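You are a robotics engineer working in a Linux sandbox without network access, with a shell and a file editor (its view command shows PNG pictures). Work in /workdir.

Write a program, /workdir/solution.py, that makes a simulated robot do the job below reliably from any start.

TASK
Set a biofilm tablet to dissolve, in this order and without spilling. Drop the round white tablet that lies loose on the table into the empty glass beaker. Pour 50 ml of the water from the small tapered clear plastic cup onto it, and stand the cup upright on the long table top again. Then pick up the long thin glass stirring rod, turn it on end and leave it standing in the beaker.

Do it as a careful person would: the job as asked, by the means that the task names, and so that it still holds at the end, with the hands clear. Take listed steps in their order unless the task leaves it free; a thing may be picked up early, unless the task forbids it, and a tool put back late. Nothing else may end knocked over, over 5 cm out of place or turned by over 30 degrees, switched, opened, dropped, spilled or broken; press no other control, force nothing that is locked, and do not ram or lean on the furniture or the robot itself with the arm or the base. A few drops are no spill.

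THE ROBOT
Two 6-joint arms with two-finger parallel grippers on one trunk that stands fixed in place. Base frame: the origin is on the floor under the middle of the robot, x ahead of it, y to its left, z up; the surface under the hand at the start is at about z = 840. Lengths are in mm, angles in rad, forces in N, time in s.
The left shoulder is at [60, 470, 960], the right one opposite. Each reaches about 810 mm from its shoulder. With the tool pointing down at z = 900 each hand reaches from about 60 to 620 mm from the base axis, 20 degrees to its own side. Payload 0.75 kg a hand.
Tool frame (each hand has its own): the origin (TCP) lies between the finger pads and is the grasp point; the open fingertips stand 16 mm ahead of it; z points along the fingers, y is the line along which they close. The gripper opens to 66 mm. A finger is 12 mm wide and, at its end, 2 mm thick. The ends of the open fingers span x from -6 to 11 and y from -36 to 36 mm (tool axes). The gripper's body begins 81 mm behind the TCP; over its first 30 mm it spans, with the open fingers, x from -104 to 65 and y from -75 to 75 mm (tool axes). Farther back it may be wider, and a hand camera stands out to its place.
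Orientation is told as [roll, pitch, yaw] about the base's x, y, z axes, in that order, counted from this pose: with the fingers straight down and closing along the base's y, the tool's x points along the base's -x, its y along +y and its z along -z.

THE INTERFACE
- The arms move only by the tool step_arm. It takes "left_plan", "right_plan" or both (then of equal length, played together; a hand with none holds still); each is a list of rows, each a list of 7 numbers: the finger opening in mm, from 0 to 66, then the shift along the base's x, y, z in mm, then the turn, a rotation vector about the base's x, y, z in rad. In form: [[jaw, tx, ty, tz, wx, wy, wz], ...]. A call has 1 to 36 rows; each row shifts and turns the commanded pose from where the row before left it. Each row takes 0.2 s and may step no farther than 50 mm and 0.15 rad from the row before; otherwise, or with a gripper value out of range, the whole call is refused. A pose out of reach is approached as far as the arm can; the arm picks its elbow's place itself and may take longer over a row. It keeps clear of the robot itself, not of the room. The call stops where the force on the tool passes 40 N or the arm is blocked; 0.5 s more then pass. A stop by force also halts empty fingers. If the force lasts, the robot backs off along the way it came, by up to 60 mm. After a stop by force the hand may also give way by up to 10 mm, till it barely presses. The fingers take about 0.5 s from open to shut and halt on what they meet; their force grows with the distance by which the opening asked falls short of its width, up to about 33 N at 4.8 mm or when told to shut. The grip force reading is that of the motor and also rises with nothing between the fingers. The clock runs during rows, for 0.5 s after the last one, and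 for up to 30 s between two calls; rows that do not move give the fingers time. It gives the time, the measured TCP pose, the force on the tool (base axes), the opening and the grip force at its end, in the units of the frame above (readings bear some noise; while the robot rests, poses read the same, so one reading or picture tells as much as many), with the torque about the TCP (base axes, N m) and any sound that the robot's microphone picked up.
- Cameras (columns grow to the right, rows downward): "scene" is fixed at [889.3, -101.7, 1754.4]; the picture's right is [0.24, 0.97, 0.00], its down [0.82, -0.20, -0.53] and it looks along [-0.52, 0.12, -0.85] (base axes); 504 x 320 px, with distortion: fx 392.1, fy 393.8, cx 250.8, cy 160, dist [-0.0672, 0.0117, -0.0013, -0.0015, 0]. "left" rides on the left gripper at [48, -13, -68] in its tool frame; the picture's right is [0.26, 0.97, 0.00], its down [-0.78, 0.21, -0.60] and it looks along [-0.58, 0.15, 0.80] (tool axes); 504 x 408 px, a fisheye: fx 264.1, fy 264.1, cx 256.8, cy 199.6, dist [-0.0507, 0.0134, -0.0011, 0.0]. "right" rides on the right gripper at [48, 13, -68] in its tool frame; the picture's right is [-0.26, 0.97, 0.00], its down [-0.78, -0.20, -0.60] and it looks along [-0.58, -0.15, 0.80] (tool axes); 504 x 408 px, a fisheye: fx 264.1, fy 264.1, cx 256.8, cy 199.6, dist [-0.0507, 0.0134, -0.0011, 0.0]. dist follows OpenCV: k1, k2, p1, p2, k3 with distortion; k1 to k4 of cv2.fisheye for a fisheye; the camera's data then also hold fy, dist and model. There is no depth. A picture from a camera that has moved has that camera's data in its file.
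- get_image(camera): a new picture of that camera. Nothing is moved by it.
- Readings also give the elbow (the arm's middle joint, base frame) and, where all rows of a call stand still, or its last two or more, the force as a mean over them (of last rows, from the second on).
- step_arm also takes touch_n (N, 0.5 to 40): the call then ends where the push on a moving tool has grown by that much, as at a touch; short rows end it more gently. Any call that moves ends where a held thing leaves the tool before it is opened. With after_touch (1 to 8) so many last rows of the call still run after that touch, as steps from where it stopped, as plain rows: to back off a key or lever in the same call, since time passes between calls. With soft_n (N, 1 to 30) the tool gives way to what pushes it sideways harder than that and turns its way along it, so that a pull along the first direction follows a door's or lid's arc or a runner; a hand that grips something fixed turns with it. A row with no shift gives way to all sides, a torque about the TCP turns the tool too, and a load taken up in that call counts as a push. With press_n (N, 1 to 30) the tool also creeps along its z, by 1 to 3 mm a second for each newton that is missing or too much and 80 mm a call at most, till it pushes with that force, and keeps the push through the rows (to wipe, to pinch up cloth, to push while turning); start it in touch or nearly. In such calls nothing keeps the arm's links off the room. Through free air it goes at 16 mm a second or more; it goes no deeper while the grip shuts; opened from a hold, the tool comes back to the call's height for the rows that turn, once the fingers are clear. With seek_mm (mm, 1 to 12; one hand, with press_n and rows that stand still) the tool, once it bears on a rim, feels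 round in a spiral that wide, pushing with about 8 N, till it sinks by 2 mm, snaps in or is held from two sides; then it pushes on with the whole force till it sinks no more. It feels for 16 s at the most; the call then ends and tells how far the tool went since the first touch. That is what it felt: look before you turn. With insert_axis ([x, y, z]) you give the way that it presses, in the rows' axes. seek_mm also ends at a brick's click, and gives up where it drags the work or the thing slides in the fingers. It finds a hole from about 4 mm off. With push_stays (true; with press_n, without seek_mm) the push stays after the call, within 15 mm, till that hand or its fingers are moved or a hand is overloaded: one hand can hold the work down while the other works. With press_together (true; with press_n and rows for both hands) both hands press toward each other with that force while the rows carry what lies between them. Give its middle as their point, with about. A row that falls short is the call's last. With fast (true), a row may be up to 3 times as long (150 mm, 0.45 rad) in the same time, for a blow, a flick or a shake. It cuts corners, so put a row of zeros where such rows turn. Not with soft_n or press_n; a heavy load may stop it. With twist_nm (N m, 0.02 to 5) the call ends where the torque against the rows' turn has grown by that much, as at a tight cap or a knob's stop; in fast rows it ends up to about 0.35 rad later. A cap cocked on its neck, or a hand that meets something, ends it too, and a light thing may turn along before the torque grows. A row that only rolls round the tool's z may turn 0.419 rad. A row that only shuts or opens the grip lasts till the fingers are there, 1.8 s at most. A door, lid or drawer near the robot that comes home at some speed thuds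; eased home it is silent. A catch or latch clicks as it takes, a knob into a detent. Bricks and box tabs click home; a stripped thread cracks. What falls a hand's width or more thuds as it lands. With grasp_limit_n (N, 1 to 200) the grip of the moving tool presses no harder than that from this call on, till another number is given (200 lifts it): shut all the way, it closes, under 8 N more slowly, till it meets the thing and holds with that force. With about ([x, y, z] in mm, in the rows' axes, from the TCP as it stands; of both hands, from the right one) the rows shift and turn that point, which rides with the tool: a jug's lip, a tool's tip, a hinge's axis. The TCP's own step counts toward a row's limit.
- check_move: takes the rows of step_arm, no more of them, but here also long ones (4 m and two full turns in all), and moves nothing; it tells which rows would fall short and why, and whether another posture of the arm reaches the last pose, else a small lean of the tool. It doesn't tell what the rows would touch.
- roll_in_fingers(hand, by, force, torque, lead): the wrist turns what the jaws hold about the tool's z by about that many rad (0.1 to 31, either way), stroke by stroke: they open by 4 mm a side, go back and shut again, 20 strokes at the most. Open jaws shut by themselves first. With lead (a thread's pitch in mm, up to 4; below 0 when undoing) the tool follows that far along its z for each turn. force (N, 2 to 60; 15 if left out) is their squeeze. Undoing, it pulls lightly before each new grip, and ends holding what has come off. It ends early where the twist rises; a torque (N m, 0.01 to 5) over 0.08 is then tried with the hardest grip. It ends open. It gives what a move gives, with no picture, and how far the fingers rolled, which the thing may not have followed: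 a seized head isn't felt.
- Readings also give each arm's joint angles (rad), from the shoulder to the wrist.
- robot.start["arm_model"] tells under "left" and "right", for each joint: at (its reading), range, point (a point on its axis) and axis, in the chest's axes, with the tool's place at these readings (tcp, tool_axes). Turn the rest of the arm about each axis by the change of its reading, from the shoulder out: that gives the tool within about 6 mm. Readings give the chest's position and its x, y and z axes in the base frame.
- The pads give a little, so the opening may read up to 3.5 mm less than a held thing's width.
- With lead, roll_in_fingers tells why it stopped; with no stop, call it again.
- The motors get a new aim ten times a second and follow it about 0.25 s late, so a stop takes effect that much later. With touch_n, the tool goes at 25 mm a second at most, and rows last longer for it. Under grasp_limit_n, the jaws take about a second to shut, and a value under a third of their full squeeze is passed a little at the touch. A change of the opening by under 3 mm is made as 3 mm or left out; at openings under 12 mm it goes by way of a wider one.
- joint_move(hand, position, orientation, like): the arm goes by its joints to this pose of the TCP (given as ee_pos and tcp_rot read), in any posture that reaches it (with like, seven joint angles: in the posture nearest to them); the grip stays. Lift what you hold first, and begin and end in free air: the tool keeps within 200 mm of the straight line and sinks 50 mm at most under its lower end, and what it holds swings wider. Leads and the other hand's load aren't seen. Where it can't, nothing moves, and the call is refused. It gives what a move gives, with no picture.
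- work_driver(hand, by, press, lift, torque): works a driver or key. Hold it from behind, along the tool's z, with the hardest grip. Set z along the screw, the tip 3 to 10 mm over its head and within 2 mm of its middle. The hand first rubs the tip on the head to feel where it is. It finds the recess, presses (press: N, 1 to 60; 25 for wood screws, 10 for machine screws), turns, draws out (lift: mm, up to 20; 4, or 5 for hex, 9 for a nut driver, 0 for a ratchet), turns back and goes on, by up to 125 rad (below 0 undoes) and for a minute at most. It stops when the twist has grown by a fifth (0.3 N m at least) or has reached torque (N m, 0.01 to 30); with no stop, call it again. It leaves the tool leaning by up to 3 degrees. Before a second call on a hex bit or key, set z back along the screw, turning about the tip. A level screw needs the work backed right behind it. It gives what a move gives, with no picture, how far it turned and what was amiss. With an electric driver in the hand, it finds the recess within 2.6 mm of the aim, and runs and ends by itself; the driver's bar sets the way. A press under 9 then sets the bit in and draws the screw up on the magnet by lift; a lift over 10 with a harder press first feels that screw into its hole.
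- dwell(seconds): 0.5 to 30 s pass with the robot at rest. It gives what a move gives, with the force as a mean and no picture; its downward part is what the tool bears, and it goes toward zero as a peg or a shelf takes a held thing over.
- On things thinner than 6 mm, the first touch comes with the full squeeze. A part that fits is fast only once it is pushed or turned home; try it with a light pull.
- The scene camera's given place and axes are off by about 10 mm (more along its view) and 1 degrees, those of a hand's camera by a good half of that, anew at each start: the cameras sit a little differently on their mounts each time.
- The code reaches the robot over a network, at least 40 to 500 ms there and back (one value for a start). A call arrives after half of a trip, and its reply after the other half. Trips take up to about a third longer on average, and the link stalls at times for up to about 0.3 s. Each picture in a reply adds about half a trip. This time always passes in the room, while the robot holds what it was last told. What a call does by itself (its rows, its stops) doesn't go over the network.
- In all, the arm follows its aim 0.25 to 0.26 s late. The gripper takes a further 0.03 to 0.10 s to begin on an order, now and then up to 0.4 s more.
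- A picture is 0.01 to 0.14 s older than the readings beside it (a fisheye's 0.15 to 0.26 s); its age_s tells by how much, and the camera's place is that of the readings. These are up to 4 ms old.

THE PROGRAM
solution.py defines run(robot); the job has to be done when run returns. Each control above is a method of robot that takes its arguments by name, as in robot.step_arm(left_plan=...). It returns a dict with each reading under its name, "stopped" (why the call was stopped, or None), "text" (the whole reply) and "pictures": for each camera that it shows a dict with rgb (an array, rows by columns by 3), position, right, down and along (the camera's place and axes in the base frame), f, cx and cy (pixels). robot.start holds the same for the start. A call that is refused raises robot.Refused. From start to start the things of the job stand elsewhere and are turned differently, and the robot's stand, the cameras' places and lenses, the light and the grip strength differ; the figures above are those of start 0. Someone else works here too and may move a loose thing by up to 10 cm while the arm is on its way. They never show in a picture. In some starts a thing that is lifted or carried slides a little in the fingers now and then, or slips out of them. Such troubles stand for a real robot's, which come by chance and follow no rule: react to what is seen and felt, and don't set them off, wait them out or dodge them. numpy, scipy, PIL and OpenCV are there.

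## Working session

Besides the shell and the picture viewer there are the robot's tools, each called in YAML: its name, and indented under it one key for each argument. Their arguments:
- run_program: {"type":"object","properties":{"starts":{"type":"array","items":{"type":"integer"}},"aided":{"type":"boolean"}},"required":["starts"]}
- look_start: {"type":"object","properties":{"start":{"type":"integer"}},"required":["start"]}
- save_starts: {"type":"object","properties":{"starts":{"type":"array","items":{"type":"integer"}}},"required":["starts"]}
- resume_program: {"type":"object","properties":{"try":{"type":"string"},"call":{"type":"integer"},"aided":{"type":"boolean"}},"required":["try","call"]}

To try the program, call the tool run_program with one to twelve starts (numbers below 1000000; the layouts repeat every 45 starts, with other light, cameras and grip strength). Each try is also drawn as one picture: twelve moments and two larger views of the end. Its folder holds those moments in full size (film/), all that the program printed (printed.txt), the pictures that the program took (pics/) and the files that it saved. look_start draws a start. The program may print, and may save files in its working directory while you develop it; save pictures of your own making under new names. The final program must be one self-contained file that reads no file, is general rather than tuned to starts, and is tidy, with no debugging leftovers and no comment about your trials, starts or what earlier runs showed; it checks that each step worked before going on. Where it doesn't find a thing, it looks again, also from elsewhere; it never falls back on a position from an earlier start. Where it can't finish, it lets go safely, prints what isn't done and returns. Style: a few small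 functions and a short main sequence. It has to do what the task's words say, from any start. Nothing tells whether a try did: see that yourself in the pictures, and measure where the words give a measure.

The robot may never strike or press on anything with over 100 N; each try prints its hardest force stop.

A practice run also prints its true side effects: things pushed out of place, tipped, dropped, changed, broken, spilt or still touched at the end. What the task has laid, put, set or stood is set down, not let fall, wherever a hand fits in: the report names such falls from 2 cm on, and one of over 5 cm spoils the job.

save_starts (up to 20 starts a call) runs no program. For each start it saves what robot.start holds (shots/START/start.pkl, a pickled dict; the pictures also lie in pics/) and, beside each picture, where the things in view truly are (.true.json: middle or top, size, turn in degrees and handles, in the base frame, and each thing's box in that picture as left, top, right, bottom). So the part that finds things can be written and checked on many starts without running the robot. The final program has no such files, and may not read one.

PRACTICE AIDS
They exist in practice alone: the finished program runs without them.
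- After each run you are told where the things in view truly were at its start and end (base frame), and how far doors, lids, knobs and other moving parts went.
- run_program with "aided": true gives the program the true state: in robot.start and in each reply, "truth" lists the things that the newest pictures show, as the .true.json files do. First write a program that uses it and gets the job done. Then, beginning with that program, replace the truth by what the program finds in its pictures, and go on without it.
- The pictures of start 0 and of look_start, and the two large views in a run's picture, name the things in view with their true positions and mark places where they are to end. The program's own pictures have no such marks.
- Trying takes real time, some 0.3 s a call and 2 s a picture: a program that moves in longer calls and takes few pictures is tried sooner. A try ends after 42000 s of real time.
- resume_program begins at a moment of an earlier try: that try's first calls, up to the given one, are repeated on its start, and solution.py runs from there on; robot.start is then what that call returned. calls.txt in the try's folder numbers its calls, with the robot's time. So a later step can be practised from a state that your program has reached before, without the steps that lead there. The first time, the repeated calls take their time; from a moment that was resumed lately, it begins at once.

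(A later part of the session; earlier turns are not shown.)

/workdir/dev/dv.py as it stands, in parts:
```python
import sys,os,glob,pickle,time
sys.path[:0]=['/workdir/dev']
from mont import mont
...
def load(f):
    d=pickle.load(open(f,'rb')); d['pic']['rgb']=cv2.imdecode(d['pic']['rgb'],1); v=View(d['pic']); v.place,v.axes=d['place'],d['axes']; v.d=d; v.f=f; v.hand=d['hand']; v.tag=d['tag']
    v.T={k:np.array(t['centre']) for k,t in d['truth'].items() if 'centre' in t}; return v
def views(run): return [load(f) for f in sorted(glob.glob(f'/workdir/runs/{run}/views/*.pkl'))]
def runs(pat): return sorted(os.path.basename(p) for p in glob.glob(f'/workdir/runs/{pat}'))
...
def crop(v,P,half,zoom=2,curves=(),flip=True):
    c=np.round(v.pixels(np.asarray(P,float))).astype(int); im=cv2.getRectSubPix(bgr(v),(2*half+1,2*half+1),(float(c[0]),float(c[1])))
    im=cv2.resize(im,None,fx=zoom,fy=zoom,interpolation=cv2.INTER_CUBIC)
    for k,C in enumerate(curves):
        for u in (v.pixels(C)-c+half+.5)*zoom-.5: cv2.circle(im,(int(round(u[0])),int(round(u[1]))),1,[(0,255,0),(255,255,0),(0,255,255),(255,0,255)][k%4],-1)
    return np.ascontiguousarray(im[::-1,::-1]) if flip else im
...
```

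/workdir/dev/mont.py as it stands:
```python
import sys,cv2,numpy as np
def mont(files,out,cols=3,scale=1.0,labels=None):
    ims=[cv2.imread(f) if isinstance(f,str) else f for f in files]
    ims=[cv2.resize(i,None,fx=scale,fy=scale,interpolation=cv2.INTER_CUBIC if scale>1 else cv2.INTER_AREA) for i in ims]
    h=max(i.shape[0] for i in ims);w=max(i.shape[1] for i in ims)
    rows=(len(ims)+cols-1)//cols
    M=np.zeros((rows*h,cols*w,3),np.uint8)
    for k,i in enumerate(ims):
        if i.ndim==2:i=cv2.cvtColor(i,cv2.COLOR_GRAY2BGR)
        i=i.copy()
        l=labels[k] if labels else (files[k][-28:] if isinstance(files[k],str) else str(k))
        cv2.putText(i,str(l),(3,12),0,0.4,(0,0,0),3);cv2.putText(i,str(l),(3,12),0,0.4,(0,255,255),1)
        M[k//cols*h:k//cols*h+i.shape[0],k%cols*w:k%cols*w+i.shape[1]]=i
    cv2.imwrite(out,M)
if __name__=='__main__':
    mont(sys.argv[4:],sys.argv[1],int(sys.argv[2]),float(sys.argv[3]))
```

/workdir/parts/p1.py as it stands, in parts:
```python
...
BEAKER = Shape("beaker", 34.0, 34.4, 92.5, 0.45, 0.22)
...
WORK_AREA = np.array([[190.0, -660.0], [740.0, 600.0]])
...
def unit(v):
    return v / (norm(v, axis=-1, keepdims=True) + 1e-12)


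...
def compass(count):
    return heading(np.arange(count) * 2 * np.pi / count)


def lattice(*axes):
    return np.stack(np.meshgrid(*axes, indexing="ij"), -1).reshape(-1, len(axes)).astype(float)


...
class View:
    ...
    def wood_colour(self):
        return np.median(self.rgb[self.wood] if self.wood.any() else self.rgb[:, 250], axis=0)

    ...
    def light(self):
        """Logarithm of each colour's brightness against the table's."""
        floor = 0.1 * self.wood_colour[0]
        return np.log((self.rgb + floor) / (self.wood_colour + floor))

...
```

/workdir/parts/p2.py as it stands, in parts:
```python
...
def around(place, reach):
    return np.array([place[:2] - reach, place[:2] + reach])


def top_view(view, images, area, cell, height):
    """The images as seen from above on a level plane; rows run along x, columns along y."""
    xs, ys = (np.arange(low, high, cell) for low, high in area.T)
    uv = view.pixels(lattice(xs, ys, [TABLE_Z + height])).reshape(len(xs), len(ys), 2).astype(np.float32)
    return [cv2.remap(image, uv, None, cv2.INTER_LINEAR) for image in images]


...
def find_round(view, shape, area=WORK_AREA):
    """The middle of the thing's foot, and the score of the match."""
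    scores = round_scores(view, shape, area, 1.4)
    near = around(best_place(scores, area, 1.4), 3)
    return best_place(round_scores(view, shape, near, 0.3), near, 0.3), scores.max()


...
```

run_program:
  starts: [120,118,139,142,107,112]

```text
start 120: the program ran to its end; ended at 399 s after 146 calls; force stops 0; side effects: none; picture: runs/046_start120/film.png
truly, at the start (base frame, mm): pool tablet middle [410.0, 284.0, 850.0], turned -138.0 degrees; lab beaker middle [615.0, 10.0, 887.0], turned 91.0 degrees; dosing cup middle [605.0, 365.0, 874.0], turned -28.0 degrees; patio table top [590.0, -250.0, 840.0], turned -90.0 degrees; stirring rod middle [399.0, 43.0, 843.0], turned 80.0 degrees; sample cell middle [550.0, -248.0, 872.0], turned -90.0 degrees; sample cell middle [562.0, -286.0, 872.0], turned -90.0 degrees
truly, at the end (base frame, mm): lab beaker middle [615.0, 10.0, 887.0], turned 91.0 degrees; dosing cup middle [608.0, 366.0, 874.0], turned -36.0 degrees; patio table top [590.0, -250.0, 840.0], turned -90.0 degrees; stirring rod middle [580.0, -22.0, 962.0], turned -133.0 degrees; grout brush middle [314.0, -659.0, 848.0], turned -90.0 degrees; sample cell middle [574.0, -324.0, 872.0], turned -90.0 degrees; sample cell middle [562.0, -286.0, 872.0], turned -90.0 degrees; sample cell middle [550.0, -248.0, 872.0], turned -90.0 degrees; power key middle [560.0, -682.0, 878.0], slid to -0.0 (shut 0.0, open 2.0); zero key middle [560.0, -710.0, 878.0], slid to -0.0 (shut 0.0, open 2.0); read key middle [560.0, -738.0, 878.0], slid to -0.0 (shut 0.0, open 2.0); biofilm spray trigger middle [560.0, -823.0, 1065.0], turned to -0.0 degrees (shut 0.0, open 20.0)
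truly, parts that move: biofilm spray trigger turns from 0 (shut) to 20 (open) degrees: -0 at the start, -0 to -0 on the way, -0 at the end; power key slides from 0 (shut) to 2 (open) mm: -0 at the start, -0 to -0 on the way, -0 at the end; zero key slides from 0 (shut) to 2 (open) mm: -0 at the start, -0 to -0 on the way, -0 at the end; read key slides from 0 (shut) to 2 (open) mm: -0 at the start, -0 to -0 on the way, -0 at the end
Poured 49 ml.
Done.

start 118: the program ran to its end; ended at 381 s after 148 calls; force stops 0; side effects: none; picture: runs/046_start118/film.png
truly, at the start (base frame, mm): pool tablet middle [400.0, 122.0, 850.0], turned 121.0 degrees; lab beaker middle [508.0, 62.0, 887.0], turned 68.0 degrees; dosing cup middle [461.0, 246.0, 874.0], turned 22.0 degrees; patio table top [590.0, -350.0, 840.0], turned -90.0 degrees; stirring rod middle [382.0, -114.0, 843.0], turned 154.0 degrees; sample cell middle [550.0, -317.0, 872.0], turned -90.0 degrees
truly, at the end (base frame, mm): lab beaker middle [436.0, 33.0, 887.0], turned 68.0 degrees; dosing cup middle [462.0, 245.0, 874.0], turned 21.0 degrees; patio table top [590.0, -350.0, 840.0], turned -90.0 degrees; stirring rod middle [401.0, 65.0, 961.0], turned -45.0 degrees; sample cell middle [562.0, -355.0, 872.0], turned -90.0 degrees; sample cell middle [574.0, -393.0, 872.0], turned -90.0 degrees; sample cell middle [550.0, -317.0, 872.0], turned -90.0 degrees; grout brush middle [314.0, -759.0, 848.0], turned -90.0 degrees
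Trouble: things are not where they were around the tablet.
Poured 52 ml.
Done.

start 139: the program ran to its end; ended at 482 s after 180 calls; force stops 0; side effects: none; picture: runs/046_start139/film.png
truly, at the start (base frame, mm): pool tablet middle [346.0, 182.0, 850.0], turned -140.0 degrees; lab beaker middle [582.0, 25.0, 887.0], turned -95.0 degrees; dosing cup middle [427.0, 371.0, 874.0], turned -160.0 degrees; patio table top [590.0, 0.0, 840.0], turned -90.0 degrees; stirring rod middle [370.0, -34.0, 843.0], turned 53.0 degrees; biofilm spray trigger middle [560.0, -573.0, 1065.0], turned to -0.0 degrees (shut 0.0, open 20.0); grout brush middle [314.0, -409.0, 848.0], turned -90.0 degrees; biofilm spray middle [560.0, -610.0, 975.0], turned -90.0 degrees; zero key middle [560.0, -460.0, 878.0], slid to -0.0 (shut 0.0, open 2.0); read key middle [560.0, -488.0, 878.0], slid to -0.0 (shut 0.0, open 2.0); power key middle [560.0, -432.0, 878.0], slid to -0.0 (shut 0.0, open 2.0); turbidity meter middle [610.0, -460.0, 858.0], turned -90.0 degrees; meter hood middle [657.0, -460.0, 904.0], turned to -0.0 degrees (shut 0.0, open 105.0); sample cell middle [574.0, -263.0, 872.0], turned -90.0 degrees
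truly, at the end (base frame, mm): lab beaker middle [583.0, 24.0, 887.0], turned -95.0 degrees; dosing cup middle [427.0, 372.0, 874.0], turned -159.0 degrees; patio table top [590.0, 0.0, 840.0], turned -90.0 degrees; stirring rod middle [547.0, 56.0, 962.0], turned -50.0 degrees; biofilm spray trigger middle [560.0, -573.0, 1065.0], turned to -0.0 degrees (shut 0.0, open 20.0); grout brush middle [314.0, -409.0, 848.0], turned -90.0 degrees; power key middle [560.0, -432.0, 878.0], slid to -0.0 (shut 0.0, open 2.0); zero key middle [560.0, -460.0, 878.0], slid to -0.0 (shut 0.0, open 2.0); read key middle [560.0, -488.0, 878.0], slid to -0.0 (shut 0.0, open 2.0); biofilm spray middle [560.0, -610.0, 975.0], turned -90.0 degrees; turbidity meter middle [610.0, -460.0, 858.0], turned -90.0 degrees; meter hood middle [657.0, -460.0, 904.0], turned to -0.0 degrees (shut 0.0, open 105.0); sample cell middle [574.0, -263.0, 872.0], turned -90.0 degrees; sample cell middle [562.0, -225.0, 872.0], turned -90.0 degrees; sample cell middle [550.0, -187.0, 872.0], turned -90.0 degrees
truly, parts that move: biofilm spray trigger turns from 0 (shut) to 20 (open) degrees: -0 at the start, -0 to -0 on the way, -0 at the end; zero key slides from 0 (shut) to 2 (open) mm: -0 at the start, -0 to -0 on the way, -0 at the end; read key slides from 0 (shut) to 2 (open) mm: -0 at the start, -0 to -0 on the way, -0 at the end; power key slides from 0 (shut) to 2 (open) mm: -0 at the start, -0 to -0 on the way, -0 at the end; meter hood turns from 0 (shut) to 105 (open) degrees: -0 at the start, -0 to -0 on the way, -0 at the end
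Trouble: the beaker is nowhere to be seen.
Poured 53 ml.
Done.

start 142: the program ran to its end; ended at 443 s after 167 calls; force stops 0; side effects: none; picture: runs/046_start142/film.png
truly, at the start (base frame, mm): pool tablet middle [336.0, 51.0, 850.0], turned -143.0 degrees; lab beaker middle [562.0, -23.0, 887.0], turned -15.0 degrees; dosing cup middle [436.0, 205.0, 874.0], turned -115.0 degrees; patio table top [590.0, -250.0, 840.0], turned -90.0 degrees; stirring rod middle [448.0, -237.0, 843.0], turned 145.0 degrees; sample cell middle [550.0, -416.0, 872.0], turned -90.0 degrees
truly, at the end (base frame, mm): lab beaker middle [562.0, -23.0, 887.0], turned -15.0 degrees; dosing cup middle [435.0, 204.0, 874.0], turned -114.0 degrees; patio table top [590.0, -250.0, 840.0], turned -90.0 degrees; stirring rod middle [518.0, -40.0, 961.0], turned -158.0 degrees; sample cell middle [550.0, -416.0, 872.0], turned -90.0 degrees; grout brush middle [314.0, -659.0, 848.0], turned -90.0 degrees; sample cell middle [562.0, -454.0, 872.0], turned -90.0 degrees; sample cell middle [574.0, -492.0, 872.0], turned -90.0 degrees; biofilm spray trigger middle [560.0, -823.0, 1065.0], turned to -0.0 degrees (shut 0.0, open 20.0)
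truly, parts that move: biofilm spray trigger turns from 0 (shut) to 20 (open) degrees: -0 at the start, -0 to -0 on the way, -0 at the end; power key slides from 0 (shut) to 2 (open) mm: -0 at the start, -0 to -0 on the way, -0 at the end; zero key slides from 0 (shut) to 2 (open) mm: -0 at the start, -0 to -0 on the way, -0 at the end; read key slides from 0 (shut) to 2 (open) mm: -0 at the start, -0 to -0 on the way, -0 at the end
Poured 52 ml.
Trouble: the fingers missed the rod.
Trouble: things are not where they were around the rod.
Done.

start 107: the program ran to its end; ended at 403 s after 137 calls; force stops 0; side effects: none; picture: runs/046_start107/film.png
truly, at the start (base frame, mm): pool tablet middle [316.0, 81.0, 850.0], turned 153.0 degrees; lab beaker middle [589.0, 38.0, 887.0], turned 166.0 degrees; dosing cup middle [529.0, 201.0, 874.0], turned 106.0 degrees; patio table top [640.0, -250.0, 840.0], turned -90.0 degrees; stirring rod middle [464.0, -181.0, 843.0], turned -73.0 degrees
truly, at the end (base frame, mm): lab beaker middle [585.0, 43.0, 887.0], turned 164.0 degrees; dosing cup middle [532.0, 201.0, 874.0], turned 104.0 degrees; patio table top [640.0, -250.0, 840.0], turned -90.0 degrees; stirring rod middle [539.0, 31.0, 958.0], turned -165.0 degrees; grout brush middle [364.0, -659.0, 848.0], turned -90.0 degrees; sample cell middle [600.0, -385.0, 872.0], turned -90.0 degrees; sample cell middle [612.0, -423.0, 872.0], turned -90.0 degrees; sample cell middle [624.0, -461.0, 872.0], turned -90.0 degrees; power key middle [610.0, -682.0, 878.0], slid to -0.0 (shut 0.0, open 2.0)
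truly, parts that move: power key slides from 0 (shut) to 2 (open) mm: -0 at the start, -0 to -0 on the way, -0 at the end
Poured 47 ml.
Done.

start 112: the program ran to its end; ended at 442 s after 162 calls; force stops 0; side effects: none; picture: runs/046_start112/film.png
truly, at the start (base frame, mm): pool tablet middle [414.0, 105.0, 850.0], turned -31.0 degrees; lab beaker middle [600.0, -56.0, 887.0], turned 25.0 degrees; dosing cup middle [610.0, 153.0, 874.0], turned 157.0 degrees; patio table top [590.0, -200.0, 840.0], turned -90.0 degrees; stirring rod middle [526.0, -178.0, 843.0], turned -13.0 degrees
truly, at the end (base frame, mm): lab beaker middle [601.0, -55.0, 887.0], turned 25.0 degrees; dosing cup middle [390.0, -6.0, 874.0], turned 132.0 degrees; patio table top [590.0, -200.0, 840.0], turned -90.0 degrees; stirring rod middle [555.0, -76.0, 959.0], turned 25.0 degrees; grout brush middle [314.0, -609.0, 848.0], turned -90.0 degrees; sample cell middle [550.0, -452.0, 872.0], turned -90.0 degrees; sample cell middle [562.0, -490.0, 872.0], turned -90.0 degrees; sample cell middle [574.0, -528.0, 872.0], turned -90.0 degrees; turbidity meter middle [610.0, -660.0, 858.0], turned -90.0 degrees; meter hood middle [657.0, -660.0, 904.0], turned to -0.0 degrees (shut 0.0, open 105.0)
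truly, parts that move: meter hood turns from 0 (shut) to 105 (open) degrees: -0 at the start, -0 to -0 on the way, -0 at the end; power key slides from 0 (shut) to 2 (open) mm: -0 at the start, -0 to -0 on the way, -0 at the end; zero key slides from 0 (shut) to 2 (open) mm: -0 at the start, -0 to -0 on the way, -0 at the end; read key slides from 0 (shut) to 2 (open) mm: -0 at the start, -0 to -0 on the way, -0 at the end; biofilm spray trigger turns from 0 (shut) to 20 (open) degrees: -0 at the start, -0 to -0 on the way, -0 at the end
Poured 53 ml.
Done.
```

```bash
cd /workdir && for s in 139 142 107; do echo "=== $s"; cat runs/046_start$s/log.txt | cut -c1-170; done
```

```text
=== 139
  81.1 find 5 beaker [574.4  22.9] 0.41  survey
  81.1 find 11 beaker [578.7  21.8] 0.43  survey
  81.1 find 5 cup [421.8 374.6] 0.87  survey
  81.1 find 11 cup [425.2 364.2] 0.31  survey
  81.1 find 5 tablet [342.3 180. ] 0.79  survey
  81.1 find 11 tablet [346.5 176.4] 0.75  survey
  81.1 find 5 rod [366.  -33.4] 0.97  survey
  81.1 find 11 rod [370.9 -34.5] 0.99  survey
  81.1 TROUBLE the beaker is nowhere to be seen
 163.9 find 17 beaker [574.7  24.3] 0.44  survey
 163.9 find 23 beaker [578.4  22.9] 0.46  survey
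 172.2 find 24 beaker [573.8  23.3] 0.37 [-4.6  0.4] locate
 172.2 find 24 beaker [574.   23.5] 0.38 [-4.4  0.6] locate
 172.2 tablet_in_beaker False
 174.8 find 25 beaker [575.4  22.8] 0.44 [ 1.4 -0.7] locate
 174.8 find 25 beaker [575.3  23.1] 0.39 [ 1.3 -0.4] locate
 179.0 find 26 tablet [342.4 180.1] 0.79 [0.1 0.1] locate
 179.0 choose tablet_options left [50.0, 0.0, 45.0]
 186.8 find 27 tablet [343.5 179.7] 0.63 [ 1.1 -0.4] close_in
 189.8    nofix 28 ['close_in', 'drop_tablet'] 908.0
 189.8 find 28 tablet [342.1 181.2] 0.72 [-1.4  1.5] close_in
 197.1 grip left 48.6 [ 0.7 -1.1  6.8] tcp [339.  184.5 860. ]
 204.5 find 29 beaker [574.6  21.6] 0.17 [-0.7 -1.5] locate
 204.5 find 29 beaker [574.3  21.8] 0.19 [-1.  -1.3] locate
 206.8 find 30 beaker [574.9  21.6] 0.19 [-0.4 -1.5] locate
 206.8 find 30 beaker [574.9  21.5] 0.23 [-0.4 -1.6] locate
 219.0 fit_rim 31 beaker [ 0.2 -0.8  0. ] 0.40
 239.8 find 32 beaker [575.7  22.2] 0.34 [0.8 0.7] locate
 239.8 find 32 beaker [575.7  22.2] 0.39 [0.8 0.7] locate
 239.8 tablet_in_beaker True
 253.0 find 33 beaker [574.2  21.2] 0.42 [-1.5 -1. ] locate
 253.0 find 33 beaker [574.1  21.2] 0.40 [-1.6 -1. ] locate
 258.1 find 34 cup [422.2 370.6] 1.00 [ 0.4 -4. ] locate
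 258.1 choose pour_options left 35.0
 266.0 find 35 cup [421.5 370.8] 0.85 [-0.7  0.2] close_in
 268.7 find 36 cup [421.4 370.7] 0.40 [-0.1 -0.1] close_in
 268.7 find 36 cup [421.3 370.9] 0.34 [-0.2  0.1] close_in
 268.7 fit_rim 35 cup [ 1.6 -0.4 -0.4] 0.80
 268.7 fit_rim 36 cup [ 1.2 -0.6 -0.4] 0.55
 268.7 water_in_cup 75.9 [(75.9, 0.91), (75.7, 0.98)]
 276.6 grip left 54.4 [ 8.   0.3 -2.3] tcp [421.  372.2 888.4]
 285.2 find 37 beaker [580.1   7.9] 0.14 [  6.  -13.3] locate
 285.2 find 37 beaker [579.1  21.9] 0.03 [5.  0.7] locate
 287.5 find 38 beaker [588.3  26.9] 0.06 [14.2  5.7] locate
 287.5 find 38 beaker [578.2  21.9] 0.04 [4.1 0.7] locate
 290.9 find 39 beaker [574.5  21.9] 0.36 [0.4 0.7] locate
 290.9 find 39 beaker [574.5  21.9] 0.40 [0.4 0.7] locate
 305.8    lag 50 [-36.9  38.6  53.3  -0.1  28.9  37. ] [-37.1  42.1  54.   -0.3  29.3  37.1]
 307.7 fit_rim 40 beaker [-0.6 -0.4  0.6] 0.50
 316.7 tip_cup holds 75.9 keep 25.9 peak 71.0
 352.2 find 41 beaker [573.8  22.6] 0.37 [-0.7  0.7] locate
 352.2 find 41 beaker [573.7  22.6] 0.37 [-0.8  0.7] locate
 357.3 find 42 cup [422.3 370.8] 1.04 [ 1.  -0.1] locate
 357.3 choose pour_options left 35.0
 365.3 find 43 cup [421.9 372.1] 0.84 [-0.4  1.3] close_in
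 368.1 find 44 cup [421.5 371.7] 0.51 [-0.4 -0.4] close_in
 368.1 fit_rim 43 cup [ 2.4 -0.2 -0.6] 0.76
 368.1 fit_rim 44 cup [ 1.2 -0.4 -0.2] 0.58
 368.1 water_in_cup 23.3 [(22.7, 0.87), (23.8, 0.9)]
 381.4 find 45 beaker [578.   24.2] 0.28 [-0.4  1.3] locate
 381.4 find 45 beaker [578.2  24.4] 0.33 [-0.2  1.5] locate
 381.4 choose rod_options right [[[0.6, 0.8, 0.0], 185, 12.0, 0.0], 12.0, 172.0]
 390.1 find 46 rod [370.7 -31.1] 0.93 [-0.2  3.4] close_in
 393.6 find 47 rod [373.3 -27.3] 0.95 [2.6 3.8] close_in
 401.6 grip right 6.1 [ 7.  10.3  0.2] tcp [336.7 -72.1 853.1]
 409.2 find 48 beaker [578.7  23.7] 0.21 [ 0.5 -0.7] locate
 409.2 find 48 beaker [578.6  23.9] 0.24 [ 0.4 -0.5] locate
 425.8    lag 43 [ 46.   32.6  69.1  -0.   -1.8 165.1] [ 45.9  35.4  70.    7.6  -1.8 157.6]
 429.3    lag 34 [ 45.9  32.6  70.1  -0.   -1.2 165.1] [ 46.   35.3  70.1   9.   -0.9 156. ]
 433.1    lag 9 [ 45.7  35.1  70.1  -0.   -1.8 165.1] [ 45.9  35.6  70.3   6.1  -1.4 158.8]
 433.1 fit_rim 49 beaker [ 1.   0.6 -5.4] 0.67
 468.9 leaning_rod_score 0.80
 468.9 rod_in_beaker True
=== 142
  80.2 find 5 cup [429.9 204.4] 0.96  survey
  80.2 find 11 cup [430.  197.1] 0.69  survey
  80.2 find 5 tablet [333.4  48.1] 0.78  survey
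  80.2 find 11 tablet [332.2  46.7] 0.78  survey
  80.2 find 5 rod [ 446.6 -237.3] 0.95  survey
  80.2 find 11 rod [ 441.6 -237.4] 0.94  survey
  80.2 find 5 beaker [555.4 -25.2] 0.54  survey
  80.2 find 11 beaker [555.1 -25.5] 0.64  survey
  97.4 find 12 beaker [555.  -24.5] 0.58 [-0.1  1. ] locate
  97.4 tablet_in_beaker False
  99.7 find 13 beaker [554.8 -24.4] 0.55 [-0.2  0.1] locate
 103.4 find 14 tablet [332.1  49.9] 0.79 [-0.1  3.2] locate
 103.4 choose tablet_options right [50.0, 0.0, 50.0]
 110.3 find 15 tablet [331.7  50.1] 0.66 [-0.4  0.2] close_in
 112.9 find 16 tablet [332.4  49.4] 0.75 [ 0.7 -0.7] close_in
 119.6 grip right 48.0 [ -6.4 -12.1   0.8] tcp [331.8  44.5 859.5]
 126.0 find 17 beaker [556.9 -25.1] 0.73 [ 2.1 -0.7] locate
 135.6 fit_rim 18 beaker [-5.4  0.   3. ] 0.46
 137.6    !! right ['heard: thud'] [41.5 40.1 57.   0.9 41.5 -0.8] [ 6.6  5.2 -5. ]
 154.6 find 19 beaker [555.1 -26.6] 0.57 [-1.8 -1.5] locate
 154.6 tablet_in_beaker True
 167.7 find 20 beaker [555.3 -25.6] 0.50 [-0.1 -0.4] locate
 171.5 find 21 cup [430.3 201.5] 1.02 [ 0.4 -2.9] locate
 171.5 choose pour_options left 30.0
 178.9 find 22 cup [429.6 202.5] 0.92 [-0.7  1. ] close_in
 181.4 find 23 cup [430.  200.4] 0.57 [ 0.4 -2.1] close_in
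 181.4 fit_rim 22 cup [ 1.4  1.  -0.6] 0.80
 181.4 fit_rim 23 cup [ 1.2 -0.4 -0.4] 0.64
 181.4 water_in_cup 79.7 [(80.4, 0.77), (79.0, 0.57)]
 189.4 grip left 52.6 [1.7 0.3 5.2] tcp [428.2 201.4 885.5]
 196.3 find 24 beaker [557.1 -26.8] 0.62 [-0.4  1. ] locate
 212.5    lag 47 [-41.4  41.   51.8   0.   23.9  33.3] [-41.4  44.4  52.    0.7  24.4  32.9]
 212.5 fit_rim 25 beaker [-0.8 -1.4 -0.2] 0.52
 220.9 tip_cup holds 79.7 keep 29.7 peak 69.2
 248.7 find 26 beaker [556.1 -26.9] 0.44 [-1.  -0.1] locate
 248.7 find 26 beaker [556.1 -26.7] 0.43 [-1.   0.1] locate
 252.5 find 27 cup [429.6 200.6] 1.03 [-0.4  0.2] locate
 252.5 choose pour_options left 30.0
 259.9 find 28 cup [429.2 201.3] 0.91 [-0.4  0.7] close_in
 262.4 find 29 cup [429.1 200.9] 0.59 [-0.1 -0.4] close_in
 262.4 fit_rim 28 cup [ 0.8  0.  -0.2] 0.78
 262.4 fit_rim 29 cup [ 1.2 -0.6 -0.4] 0.63
 262.4 water_in_cup 27.5 [(27.9, 0.56), (26.6, 0.82)]
 274.9 find 30 beaker [555.  -26.7] 0.54 [-0.1 -0.1] locate
 274.9 choose rod_options right [[[0.8, -0.6, -0.0], 185, 12.0, 0.0], 12.0, 172.0]
 285.0 find 31 rod [ 440.5 -237.2] 0.89 [-1.1  0.1] close_in
 288.3 find 32 rod [ 441.5 -237.3] 0.91 [ 1. -0.] close_in
 296.5 grip right 0.0 [-8.2 -6.7  8.7] tcp [ 392.5 -205.4  854.1]
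 296.5 TROUBLE the fingers missed the rod
 316.8 find 33 beaker [555.  -27.5] 0.56 [-2.4 -0.4] locate
 316.8 choose rod_options right [[[-0.8, 0.6, 0.0], 185, 12.0, 0.0], 12.0, 172.0]
 328.8 find 34 rod [ 397.2 -153.7] 0.99 [-44.3  83.6] close_in
 328.8 TROUBLE things are not where they were around the rod
 345.9 find 35 beaker [555.1 -26.8] 0.57 [0.1 0.7] locate
 345.9 choose rod_options right [[[0.8, -0.6, -0.0], 185, 12.0, 0.0], 12.0, 172.0]
 356.4 find 36 rod [ 395.3 -151.1] 0.90 [-1.8  2.6] close_in
 359.5 find 37 rod [ 400.  -153.1] 0.97 [ 4.7 -2. ] close_in
 367.5 grip right 5.8 [-10.3 -12.9   3.2] tcp [ 353.7 -119.7  854.7]
 377.9 find 38 beaker [556.2 -26.1] 0.68 [-1.2 -0.1] locate
 397.5 fit_rim 39 beaker [-8.4 -8.4 -8.4] 0.40
 431.1 leaning_rod_score 0.74
 431.1 rod_in_beaker True
=== 107
  89.8 find 5 rod [ 460.6 -182.5] 0.81  survey
  89.8 find 11 rod [ 459.5 -178.7] 0.97  survey
  89.8 find 5 beaker [582.3  34.1] 0.77  survey
  89.8 find 11 beaker [580.6  36.9] 0.62  survey
  89.8 find 5 tablet [316.3  77.8] 0.78  survey
  89.8 find 11 tablet [314.   76.1] 0.76  survey
  89.8 find 5 cup [524.3 194.3] 1.01  survey
  89.8 find 11 cup [522.6 195.4] 0.49  survey
 107.5 find 12 beaker [582.8  32.3] 0.64 [ 0.5 -1.8] locate
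 107.5 tablet_in_beaker False
 110.4 find 13 beaker [583.   32.4] 0.62 [0.2 0.1] locate
 115.0 find 14 tablet [315.6  77.7] 0.78 [-0.7 -0.1] locate
 115.0 choose tablet_options left [45.0, 0.0, 45.0]
 123.5 find 15 tablet [316.6  78.4] 0.51 [1.  0.7] close_in
 123.5 find 15 tablet [316.6  78.4] 0.50 [1.  0.7] close_in
 127.0    nofix 16 ['close_in', 'drop_tablet'] 909.0
 127.0 find 16 tablet [313.1  82.8] 0.70 [-3.5  4.4] close_in
 134.8 grip left 48.1 [ 1.9 -1.8  5.4] tcp [307.9  86.2 859.3]
 142.3 find 17 beaker [583.6  33.2] 0.87 [ 1.3 -1.5] locate
 151.2 fit_rim 18 beaker [ 0.2 -3.2  1.4] 0.57
 172.7 find 19 beaker [579.   37.8] 0.60 [-4.6  4.6] locate
 172.7 tablet_in_beaker True
 186.4 find 20 beaker [578.9  38. ] 0.64 [-0.1  0.2] locate
 190.2 find 21 cup [524.2 195.3] 1.03 [-0.1  1. ] locate
 190.2 choose pour_options left 35.0
 198.7 find 22 cup [523.5 198. ] 1.01 [-0.7  2.7] close_in
 201.7 find 23 cup [523.4 200.1] 0.68 [-0.1  2.1] close_in
 201.7 fit_rim 22 cup [ 1.8 -2.6 -0.6] 0.82
 201.7 fit_rim 23 cup [ 1.2 -0.4 -0.2] 0.64
 201.7 water_in_cup 83.8 [(84.2, 0.81), (83.5, 0.99)]
 210.7 grip left 52.4 [-10.4   4.7   1.4] tcp [522.9 198.7 887.4]
 217.7 find 24 beaker [579.4  38.6] 0.77 [ 0.2 -1.8] locate
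 231.3    nofix 25 ['bring', 'tip_cup'] 994.0
 231.3 fit_rim 25 beaker [ 1.6 -1.6  0.4] 0.59
 240.6 tip_cup holds 83.8 keep 33.8 peak 67.3
 269.5 find 26 beaker [578.7  37.9] 0.65 [-0.7 -0.7] locate
 273.4 find 27 cup [526.9 196.6] 1.03 [ 3.5 -3.5] locate
 273.4 choose pour_options left 35.0
 281.8 find 28 cup [526.8 199. ] 1.01 [-0.1  2.4] close_in
 284.8 find 29 cup [526.4 200. ] 0.72 [-0.4  1. ] close_in
 284.8 fit_rim 28 cup [ 1.4 -1.6 -0.4] 0.82
 284.8 fit_rim 29 cup [ 1.  -0.2 -0.2] 0.63
 284.8 water_in_cup 36.5 [(36.4, 0.81), (36.5, 0.88)]
 299.4 find 30 beaker [575.7  44.1] 0.40 [-4.9  7.2] locate
 299.4 find 30 beaker [575.4  44. ] 0.42 [-5.2  7.1] locate
 299.4 choose rod_options right [[[-0.3, 1.0, 0.0], 185, 12.0, 0.0], 12.0, 172.0]
 311.0 find 31 rod [ 459.2 -181.2] 0.88 [-0.3 -2.5] close_in
 314.9 find 32 rod [ 458.8 -180.2] 0.92 [-0.3  1. ] close_in
 324.0 grip right 5.7 [-4.7 -3.   4.9] tcp [ 477.9 -234.2  854.1]
 335.2 find 33 beaker [576.7  45.3] 0.73 [1.3 1.3] locate
 353.2 fit_rim 34 beaker [ 0.2 -2.2 -4.8] 0.71
 390.6 leaning_rod_score 0.71
 390.6 rod_in_beaker True
```

```bash
cd /workdir && for s in 120 118 139 142 107 112; do echo "=== $s"; grep -E "water_in_cup|tip_cup|choose pour" runs/046_start$s/log.txt | cut -c1-170; done
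```

```text
=== 120
 186.5 choose pour_options left 26.0
 196.9 water_in_cup 73.3 [(73.7, 0.6), (72.9, 0.73)]
 245.6 tip_cup holds 73.3 keep 23.3 peak 72.3
 281.2 choose pour_options left 26.0
 291.4 water_in_cup 24.2 [(24.2, 0.84), (24.2, 0.89)]
=== 118
 187.5 choose pour_options left 40.0
 197.6 water_in_cup 83.8 [(84.0, 0.8), (83.5, 0.94)]
 233.8 tip_cup holds 83.8 keep 33.8 peak 67.3
 262.9 choose pour_options left 40.0
 272.9 water_in_cup 32.1 [(32.5, 0.76), (31.7, 0.81)]
=== 139
 258.1 choose pour_options left 35.0
 268.7 water_in_cup 75.9 [(75.9, 0.91), (75.7, 0.98)]
 316.7 tip_cup holds 75.9 keep 25.9 peak 71.0
 357.3 choose pour_options left 35.0
 368.1 water_in_cup 23.3 [(22.7, 0.87), (23.8, 0.9)]
=== 142
 171.5 choose pour_options left 30.0
 181.4 water_in_cup 79.7 [(80.4, 0.77), (79.0, 0.57)]
 220.9 tip_cup holds 79.7 keep 29.7 peak 69.2
 252.5 choose pour_options left 30.0
 262.4 water_in_cup 27.5 [(27.9, 0.56), (26.6, 0.82)]
=== 107
 190.2 choose pour_options left 35.0
 201.7 water_in_cup 83.8 [(84.2, 0.81), (83.5, 0.99)]
 231.3    nofix 25 ['bring', 'tip_cup'] 994.0
 240.6 tip_cup holds 83.8 keep 33.8 peak 67.3
 273.4 choose pour_options left 35.0
 284.8 water_in_cup 36.5 [(36.4, 0.81), (36.5, 0.88)]
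=== 112
 188.3 water_in_cup 78.6 [(80.8, 0.39), (78.6, 0.82)]
 234.5 choose pour_options right 35.0
 244.8 water_in_cup 79.3 [(79.7, 0.8), (78.8, 0.95)]
 286.2 tip_cup holds 79.3 keep 29.3 peak 69.4
 319.0 choose pour_options right 35.0
 329.3 water_in_cup 26.3 [(26.6, 0.92), (25.7, 0.88)]
```

```bash
cd /workdir && rm -f v/*.png && python3 - <<'EOF'
import sys; sys.path.insert(0,'/workdir/dev')
from dv import *
V=views('046_start139')
P=np.array([576,22,840.])
ims=[]
for i in [2,3,8,9,24,29,37,38,39,45,48,49]:
    v=V[i]; im=crop(v,P+45*Z,80,2); cv2.putText(im,str(i),(3,14),0,.5,(0,255,0)); ims.append(im)
cv2.imwrite('v/a.png',np.vstack([np.hstack(ims[k:k+4]) for k in (0,4,8)]))
for i in range(24):
    v=V[i]; print(i,v.hand,*[np.round(x,2) if np.ndim(x)==0 else x for x in find_round(v,BEAKER)], '%.2f'%find_round(v,BEAKER,around(P,10))[1])
EOF
```

```text
0 left [576.7  28.5 840. ] 0.14 0.14
1 left [456.3 427.2 840. ] 0.12 -0.02
2 left [574.4  22.9 840. ] 0.41 0.42
3 left [573.6  26.8 840. ] 0.3 0.26
4 left [573.9  24.5 840. ] 0.17 0.16
5 left [459.9 408.8 840. ] 0.2 0.13
6 right [581.7  -1.7 840. ] 0.22 0.01
7 right [348.5 191.3 840. ] 0.17 0.02
8 right [578.7  21.8 840. ] 0.43 0.45
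9 right [222.2 -28.1 840. ] 0.15 0.06
10 right [219.9 -22.2 840. ] 0.16 0.04
11 right [695.9 -41.8 840. ] 0.13 -0.02
12 left [578.4  29.1 840. ] 0.14 0.14
13 left [199.8 117.6 840. ] 0.11 -0.04
14 left [574.7  24.3 840. ] 0.44 0.44
15 left [573.6  28.  840. ] 0.31 0.26
16 left [573.6  27.1 840. ] 0.19 0.18
17 left [461.7 408.1 840. ] 0.2 0.10
18 right [582.3  17.6 840. ] 0.23 0.23
19 right [348.5 194.6 840. ] 0.18 0.02
20 right [578.4  22.9 840. ] 0.46 0.46
21 right [222.2 -24.2 840. ] 0.15 0.06
22 right [220.5 -20.5 840. ] 0.16 0.05
23 right [695.6 -41.8 840. ] 0.12 -0.02
```

View /workdir/v/a.png

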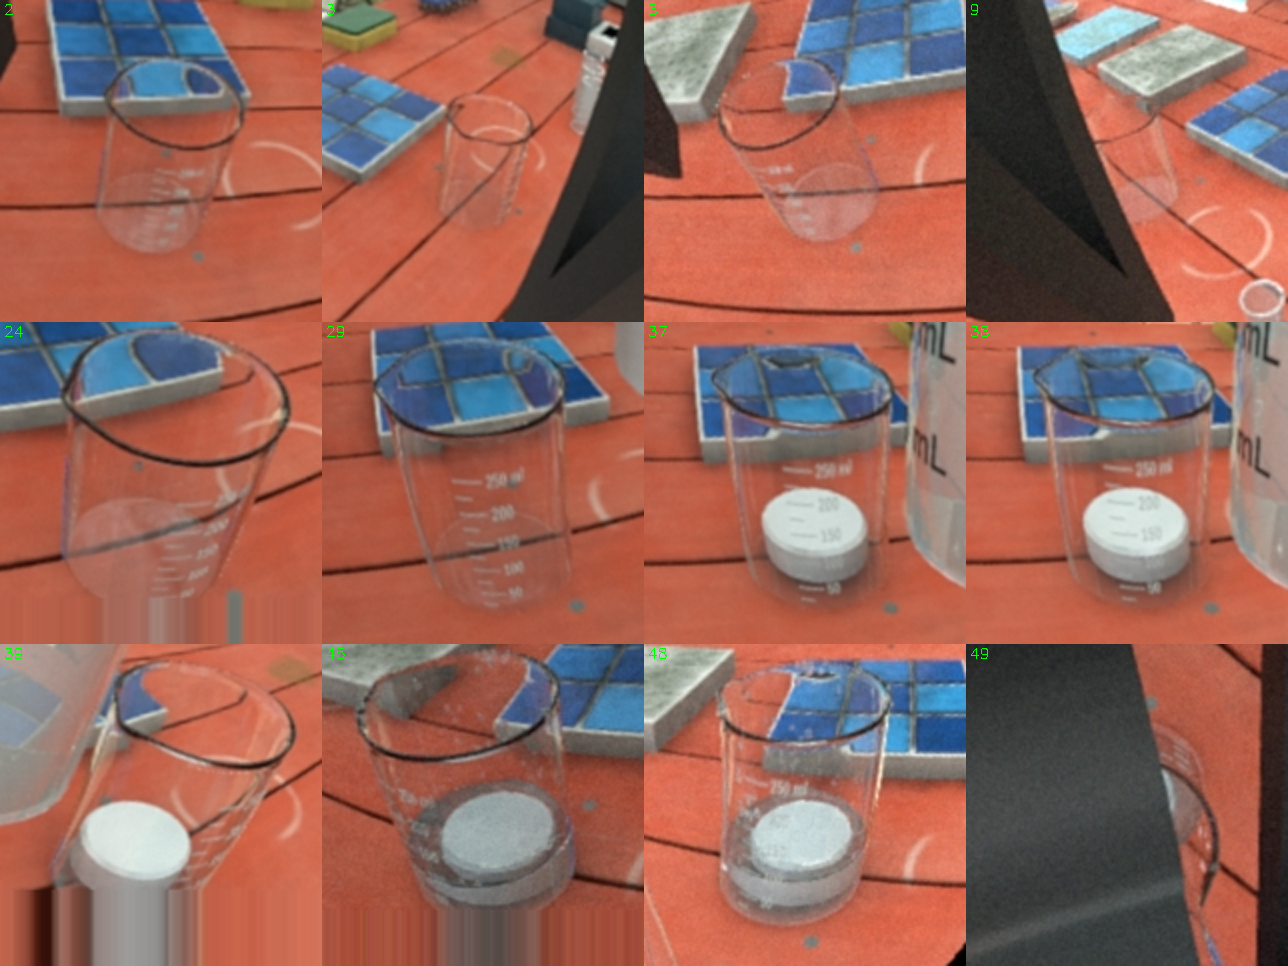

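```bash
cd /workdir && ls dev; ls -d runs/*/views | wc -l; for r in $(ls -d runs/0[2-4]*/views); do n=$(ls $r | wc -l); [ $n -gt 20 ] && echo -n "$(basename $(dirname $r)):$n "; done
```

```text
_e.py
build.sh
cupfit.py
dv.py
explore.py
explore2.py
feas.py
fr.py
hook.py
kin.py
layouts.pkl
lib.py
mc.py
mkexp.sh
mont.py
none.py
p2_old.py
p3_old.py
pour_exp.py
r13.py
r75.py
rbase.py
replay.py
rodtest.py
rp.py
run1.py
run2.py
run3.py
show3.py
t1.py
t2.py
t3.py
t4.py
t5.py
64
023_start16:170 024_start16:78 025_start16:100 025_start5:44 026_start24:62 026_start28:77 026_start9:37 027_start0:42 027_start44:77 027_start6:113 027_start8:39 029_start13:168 029_start2:168 029_start25:29 029_start27:76 029_start42:74 029_start43:142 029_start6:46 029_start9:26 030_start13:25 030_start2:43 030_start27:41 030_start9:37 033_start13:37 033_start25:76 033_start42:53 033_start43:69 034_start56:41 034_start60:37 034_start64:41 034_start75:158 034_start77:54 034_start80:37 046_start107:37 046_start112:41 046_start118:41 046_start120:39 046_start139:52 046_start142:42 
```

```bash
cd /workdir && cat > dev/bk.py <<'EOF'
import sys; sys.path.insert(0,'/workdir/dev')
from dv import *
def rs(view, shape, area, cell):
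    margin = int((shape.top + 6) / cell) + 1
    padded = area + np.array([[-1], [1]]) * margin * cell
    floor=0.1*view.wood_colour[0]
    bright=np.log((view.rgb.max(2)+floor)/(view.wood_colour[0]+floor)).astype(np.float32)
    images = [cv2.GaussianBlur(image, (0, 0), 0.7) for image in (view.light[..., 0], view.light[..., 2], view.pale, bright)]
    red, blue, pale, bright, clear = top_view(view, [*images, view.clear], padded, cell, shape.height)
    foot, foot_clear = top_view(view, [images[2], view.clear], padded, cell, 1)
    rows, columns = red.shape
    towards = [view.place[i] - area[0, i] - cell * np.arange(red.shape[i] - 2 * margin) for i in (0, 1)]
    def ring(image, radius):
        i, j = np.round(way[:2] * radius / cell).astype(int) + margin
        return image[i:rows - 2 * margin + i, j:columns - 2 * margin + j]
    def ridge(image):
        return ring(image, shape.top) - np.maximum(ring(image, shape.top - 3.5), ring(image, shape.top + 3.5))
    T=[0]*5
    for way in compass(36):
        facing = np.float32(towards[0][:, None] * way[0] + towards[1] * way[1] > shape.foot)
        step = ring(foot, shape.foot - 2.5) - ring(foot, shape.foot + 2.5)
        r,b,p,m=ridge(-red),ridge(-blue),ridge(pale),ridge(-bright)
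        f0=np.maximum(r / 0.12, np.minimum(p, r + 0.05) / 0.08)
        f1=np.maximum(m / 0.12, np.minimum(p, m + 0.05) / 0.08)
        ft=(np.tanh(step / 0.08) - 0.4) * facing * ring(foot_clear, shape.foot)
        c=ring(clear, shape.top)
        g=lambda f:(np.tanh(np.maximum(f, -0.3)) - 0.2) * c
        on_wood=np.clip(1.3-ring(pale,shape.top+3.5)*1.0,0.3,1)
        T[0]+=g(f0)+ft; T[1]+=g(f1)+ft; T[2]+=g(np.maximum(f0,f1))+ft
        T[3]+=g(f1)+np.maximum(ft,-0.4); T[4]+=g(np.maximum(f0,f1))*on_wood+ft
    return [t/36 for t in T]
out=[]
for run in [r for r in runs('0[234][0-9]_*') if r>='026' and os.path.isdir(f'/workdir/runs/{r}/views') and len(os.listdir(f'/workdir/runs/{r}/views'))>24][int(sys.argv[1])::2]:
    V=views(run)[:60]
    for i,v in enumerate(V):
        sur='survey' in v.tag[:1]
        if not(sur and i<12 or (v.tag[0]=='look_at' and v.tag[1]=='locate')): continue
        nxt=[w for w in V[i+1:] if 'beaker' in w.d['places']]
        same=[w for w in nxt if w.hand==v.hand]
        if not same: continue
        P=same[0].d['places']['beaker']
        if sur:
            Q=nxt[0].d['places']['beaker']
            if norm(P-Q)>20: P=Q
            area=WORK_AREA
        else:
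            Q=v.d['places'].get('beaker')
            if Q is None or norm(P-Q)>10: continue
            out_=np.r_[v.place[:2]-P[:2]]
            if np.degrees(np.arccos(unit(P+46*Z-v.place)@v.axes[:,2]))>48: continue
            # only looks aimed at the beaker
            if norm(P-Q)==0: continue
            area=around(P,125)
        S=rs(v,BEAKER,area,1.4)
        g=lattice(*[np.arange(n) for n in S[0].shape]).reshape(*S[0].shape,2)*1.4+area[0]
        d=norm(g-P[:2],axis=-1)
        if not (d<14).any(): continue
        out.append((run,i,v.hand,sur,v.tag,[s[d<14].max() for s in S],[s[d>30].max() for s in S]))
pickle.dump(out,open(f'/tmp/bk{sys.argv[1]}.pkl','wb'))
EOF
(OMP_NUM_THREADS=1 python3 dev/bk.py 0 & OMP_NUM_THREADS=1 python3 dev/bk.py 1; wait) ; python3 - <<'EOF'
import pickle,numpy as np,collections
np.set_printoptions(precision=2,suppress=True,linewidth=200)
o=pickle.load(open('/tmp/bk0.pkl','rb'))+pickle.load(open('/tmp/bk1.pkl','rb'))
S=collections.defaultdict(list)
for r in o:
    if r[3]: S[r[0]].append(r)
for k in sorted(S): print(k,np.max([r[5] for r in S[k]],0),np.max([r[6] for r in S[k]],0))
L=[r for r in o if not r[3]]
t=np.array([r[5] for r in L]); f=np.array([r[6] for r in L])
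print(len(L)); print(np.percentile(t,[0,2,5,10,25,50],axis=0)); print(np.percentile(f,[50,90,98,100],axis=0))
for r in sorted(L,key=lambda r:r[5][0])[:12]: print(r[:3],r[4][2:],np.array(r[5]),np.array(r[6]))
EOF
```

```text
026_start24 [0.76 0.76 0.76 0.76 0.76] [0.3 0.3 0.3 0.3 0.3]
026_start28 [0.87 0.87 0.87 0.87 0.86] [0.28 0.28 0.28 0.28 0.28]
026_start9 [0.74 0.74 0.74 0.74 0.73] [0.14 0.14 0.14 0.14 0.22]
027_start0 [0.7 0.7 0.7 0.7 0.7] [0.23 0.24 0.25 0.24 0.25]
027_start44 [0.66 0.65 0.66 0.65 0.59] [0.24 0.24 0.24 0.24 0.24]
027_start6 [0.54 0.55 0.55 0.55 0.51] [0.28 0.28 0.28 0.28 0.28]
027_start8 [0.78 0.78 0.78 0.78 0.73] [0.26 0.25 0.26 0.25 0.25]
029_start13 [0.66 0.66 0.74 0.66 0.57] [0.24 0.24 0.24 0.24 0.24]
029_start2 [0.7  0.7  0.71 0.7  0.7 ] [0.28 0.27 0.28 0.27 0.27]
029_start25 [0.72 0.76 0.76 0.76 0.73] [0.23 0.23 0.23 0.23 0.23]
029_start27 [0.82 0.82 0.82 0.82 0.81] [0.24 0.24 0.24 0.24 0.25]
029_start42 [0.78 0.78 0.78 0.78 0.76] [0.27 0.27 0.27 0.27 0.27]
029_start43 [0.84 0.84 0.84 0.84 0.83] [0.33 0.26 0.33 0.26 0.29]
029_start6 [0.6  0.6  0.6  0.6  0.57] [0.28 0.28 0.28 0.28 0.28]
029_start9 [0.68 0.68 0.68 0.68 0.67] [0.15 0.15 0.15 0.15 0.22]
030_start13 [0.6  0.65 0.67 0.65 0.52] [0.26 0.26 0.26 0.26 0.26]
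030_start2 [0.67 0.71 0.71 0.71 0.71] [0.28 0.28 0.28 0.28 0.28]
030_start27 [0.82 0.82 0.82 0.82 0.82] [0.24 0.24 0.24 0.24 0.24]
030_start9 [0.75 0.75 0.75 0.75 0.74] [0.18 0.18 0.18 0.19 0.22]
033_start13 [0.6  0.62 0.67 0.62 0.51] [0.24 0.24 0.24 0.24 0.24]
033_start25 [0.73 0.76 0.76 0.76 0.73] [0.27 0.25 0.27 0.25 0.26]
033_start42 [0.77 0.77 0.77 0.77 0.74] [0.28 0.28 0.28 0.28 0.28]
033_start43 [0.86 0.86 0.86 0.86 0.85] [0.29 0.26 0.29 0.26 0.28]
034_start56 [0.78 0.81 0.81 0.81 0.65] [0.3 0.3 0.3 0.3 0.3]
034_start60 [0.85 0.85 0.85 0.86 0.83] [0.24 0.24 0.24 0.24 0.24]
034_start64 [0.76 0.76 0.76 0.76 0.76] [0.28 0.28 0.28 0.28 0.28]
034_start75 [0.58 0.58 0.58 0.58 0.43] [0.26 0.26 0.26 0.26 0.26]
034_start77 [0.73 0.73 0.73 0.73 0.72] [0.25 0.25 0.26 0.25 0.25]
034_start80 [0.77 0.78 0.78 0.78 0.66] [0.25 0.25 0.25 0.25 0.25]
046_start107 [0.77 0.77 0.77 0.77 0.76] [0.2  0.2  0.2  0.2  0.22]
046_start112 [0.51 0.56 0.57 0.56 0.52] [0.26 0.26 0.27 0.26 0.26]
046_start118 [0.79 0.79 0.79 0.79 0.78] [0.3 0.3 0.3 0.3 0.3]
046_start120 [0.64 0.64 0.65 0.64 0.48] [0.23 0.23 0.23 0.23 0.23]
046_start139 [0.43 0.62 0.62 0.62 0.58] [0.22 0.22 0.22 0.22 0.22]
046_start142 [0.64 0.64 0.64 0.64 0.62] [0.23 0.23 0.23 0.23 0.23]
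256
[[0.21 0.36 0.36 0.36 0.24]
 [0.37 0.42 0.42 0.42 0.31]
 [0.41 0.44 0.45 0.44 0.36]
 [0.43 0.51 0.52 0.51 0.39]
 [0.53 0.57 0.58 0.57 0.47]
 [0.62 0.67 0.68 0.68 0.59]]
[[0.06 0.07 0.07 0.07 0.08]
 [0.11 0.11 0.11 0.11 0.14]
 [0.18 0.17 0.18 0.17 0.22]
 [0.28 0.28 0.28 0.28 0.28]]
('046_start139', 30, 'left') ['bring', 'drop_tablet'] [0.21 0.52 0.52 0.52 0.48] [0.06 0.06 0.06 0.12 0.12]
('046_start139', 48, 'right') ['bring', 'stand_rod'] [0.23 0.51 0.53 0.51 0.44] [0.06 0.06 0.06 0.06 0.07]
('033_start13', 33, 'right') ['bring', 'stand_rod'] [0.28 0.61 0.62 0.61 0.4 ] [0.01 0.01 0.01 0.02 0.1 ]
('046_start139', 45, 'right') ['choose', 'g'] [0.28 0.48 0.49 0.48 0.39] [0.11 0.11 0.11 0.11 0.1 ]
('046_start120', 28, 'left') ['choose', 'g'] [0.34 0.36 0.36 0.36 0.24] [0.08 0.08 0.08 0.08 0.08]
('046_start139', 24, 'left') ['tablet_in_beaker', 'g'] [0.37 0.53 0.53 0.53 0.46] [0.06 0.06 0.06 0.06 0.09]
('046_start139', 39, 'left') ['bring', 'tip_cup'] [0.37 0.41 0.41 0.41 0.37] [0.09 0.09 0.09 0.09 0.11]
('046_start139', 41, 'left') ['choose', 'g'] [0.38 0.55 0.55 0.55 0.49] [0.08 0.08 0.08 0.08 0.1 ]
('046_start120', 32, 'left') ['choose', 'g'] [0.38 0.4  0.4  0.4  0.25] [0.09 0.08 0.09 0.08 0.06]
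('046_start139', 32, 'left') ['tablet_in_beaker', 'g'] [0.38 0.57 0.57 0.57 0.52] [0.08 0.08 0.08 0.08 0.09]
('046_start120', 13, 'left') ['choose', 'g'] [0.39 0.4  0.41 0.4  0.28] [0.06 0.06 0.1  0.06 0.11]
('029_start13', 17, 'left') ['bring', 'drop_tablet'] [0.4  0.66 0.66 0.66 0.5 ] [0.13 0.14 0.14 0.14 0.23]
```

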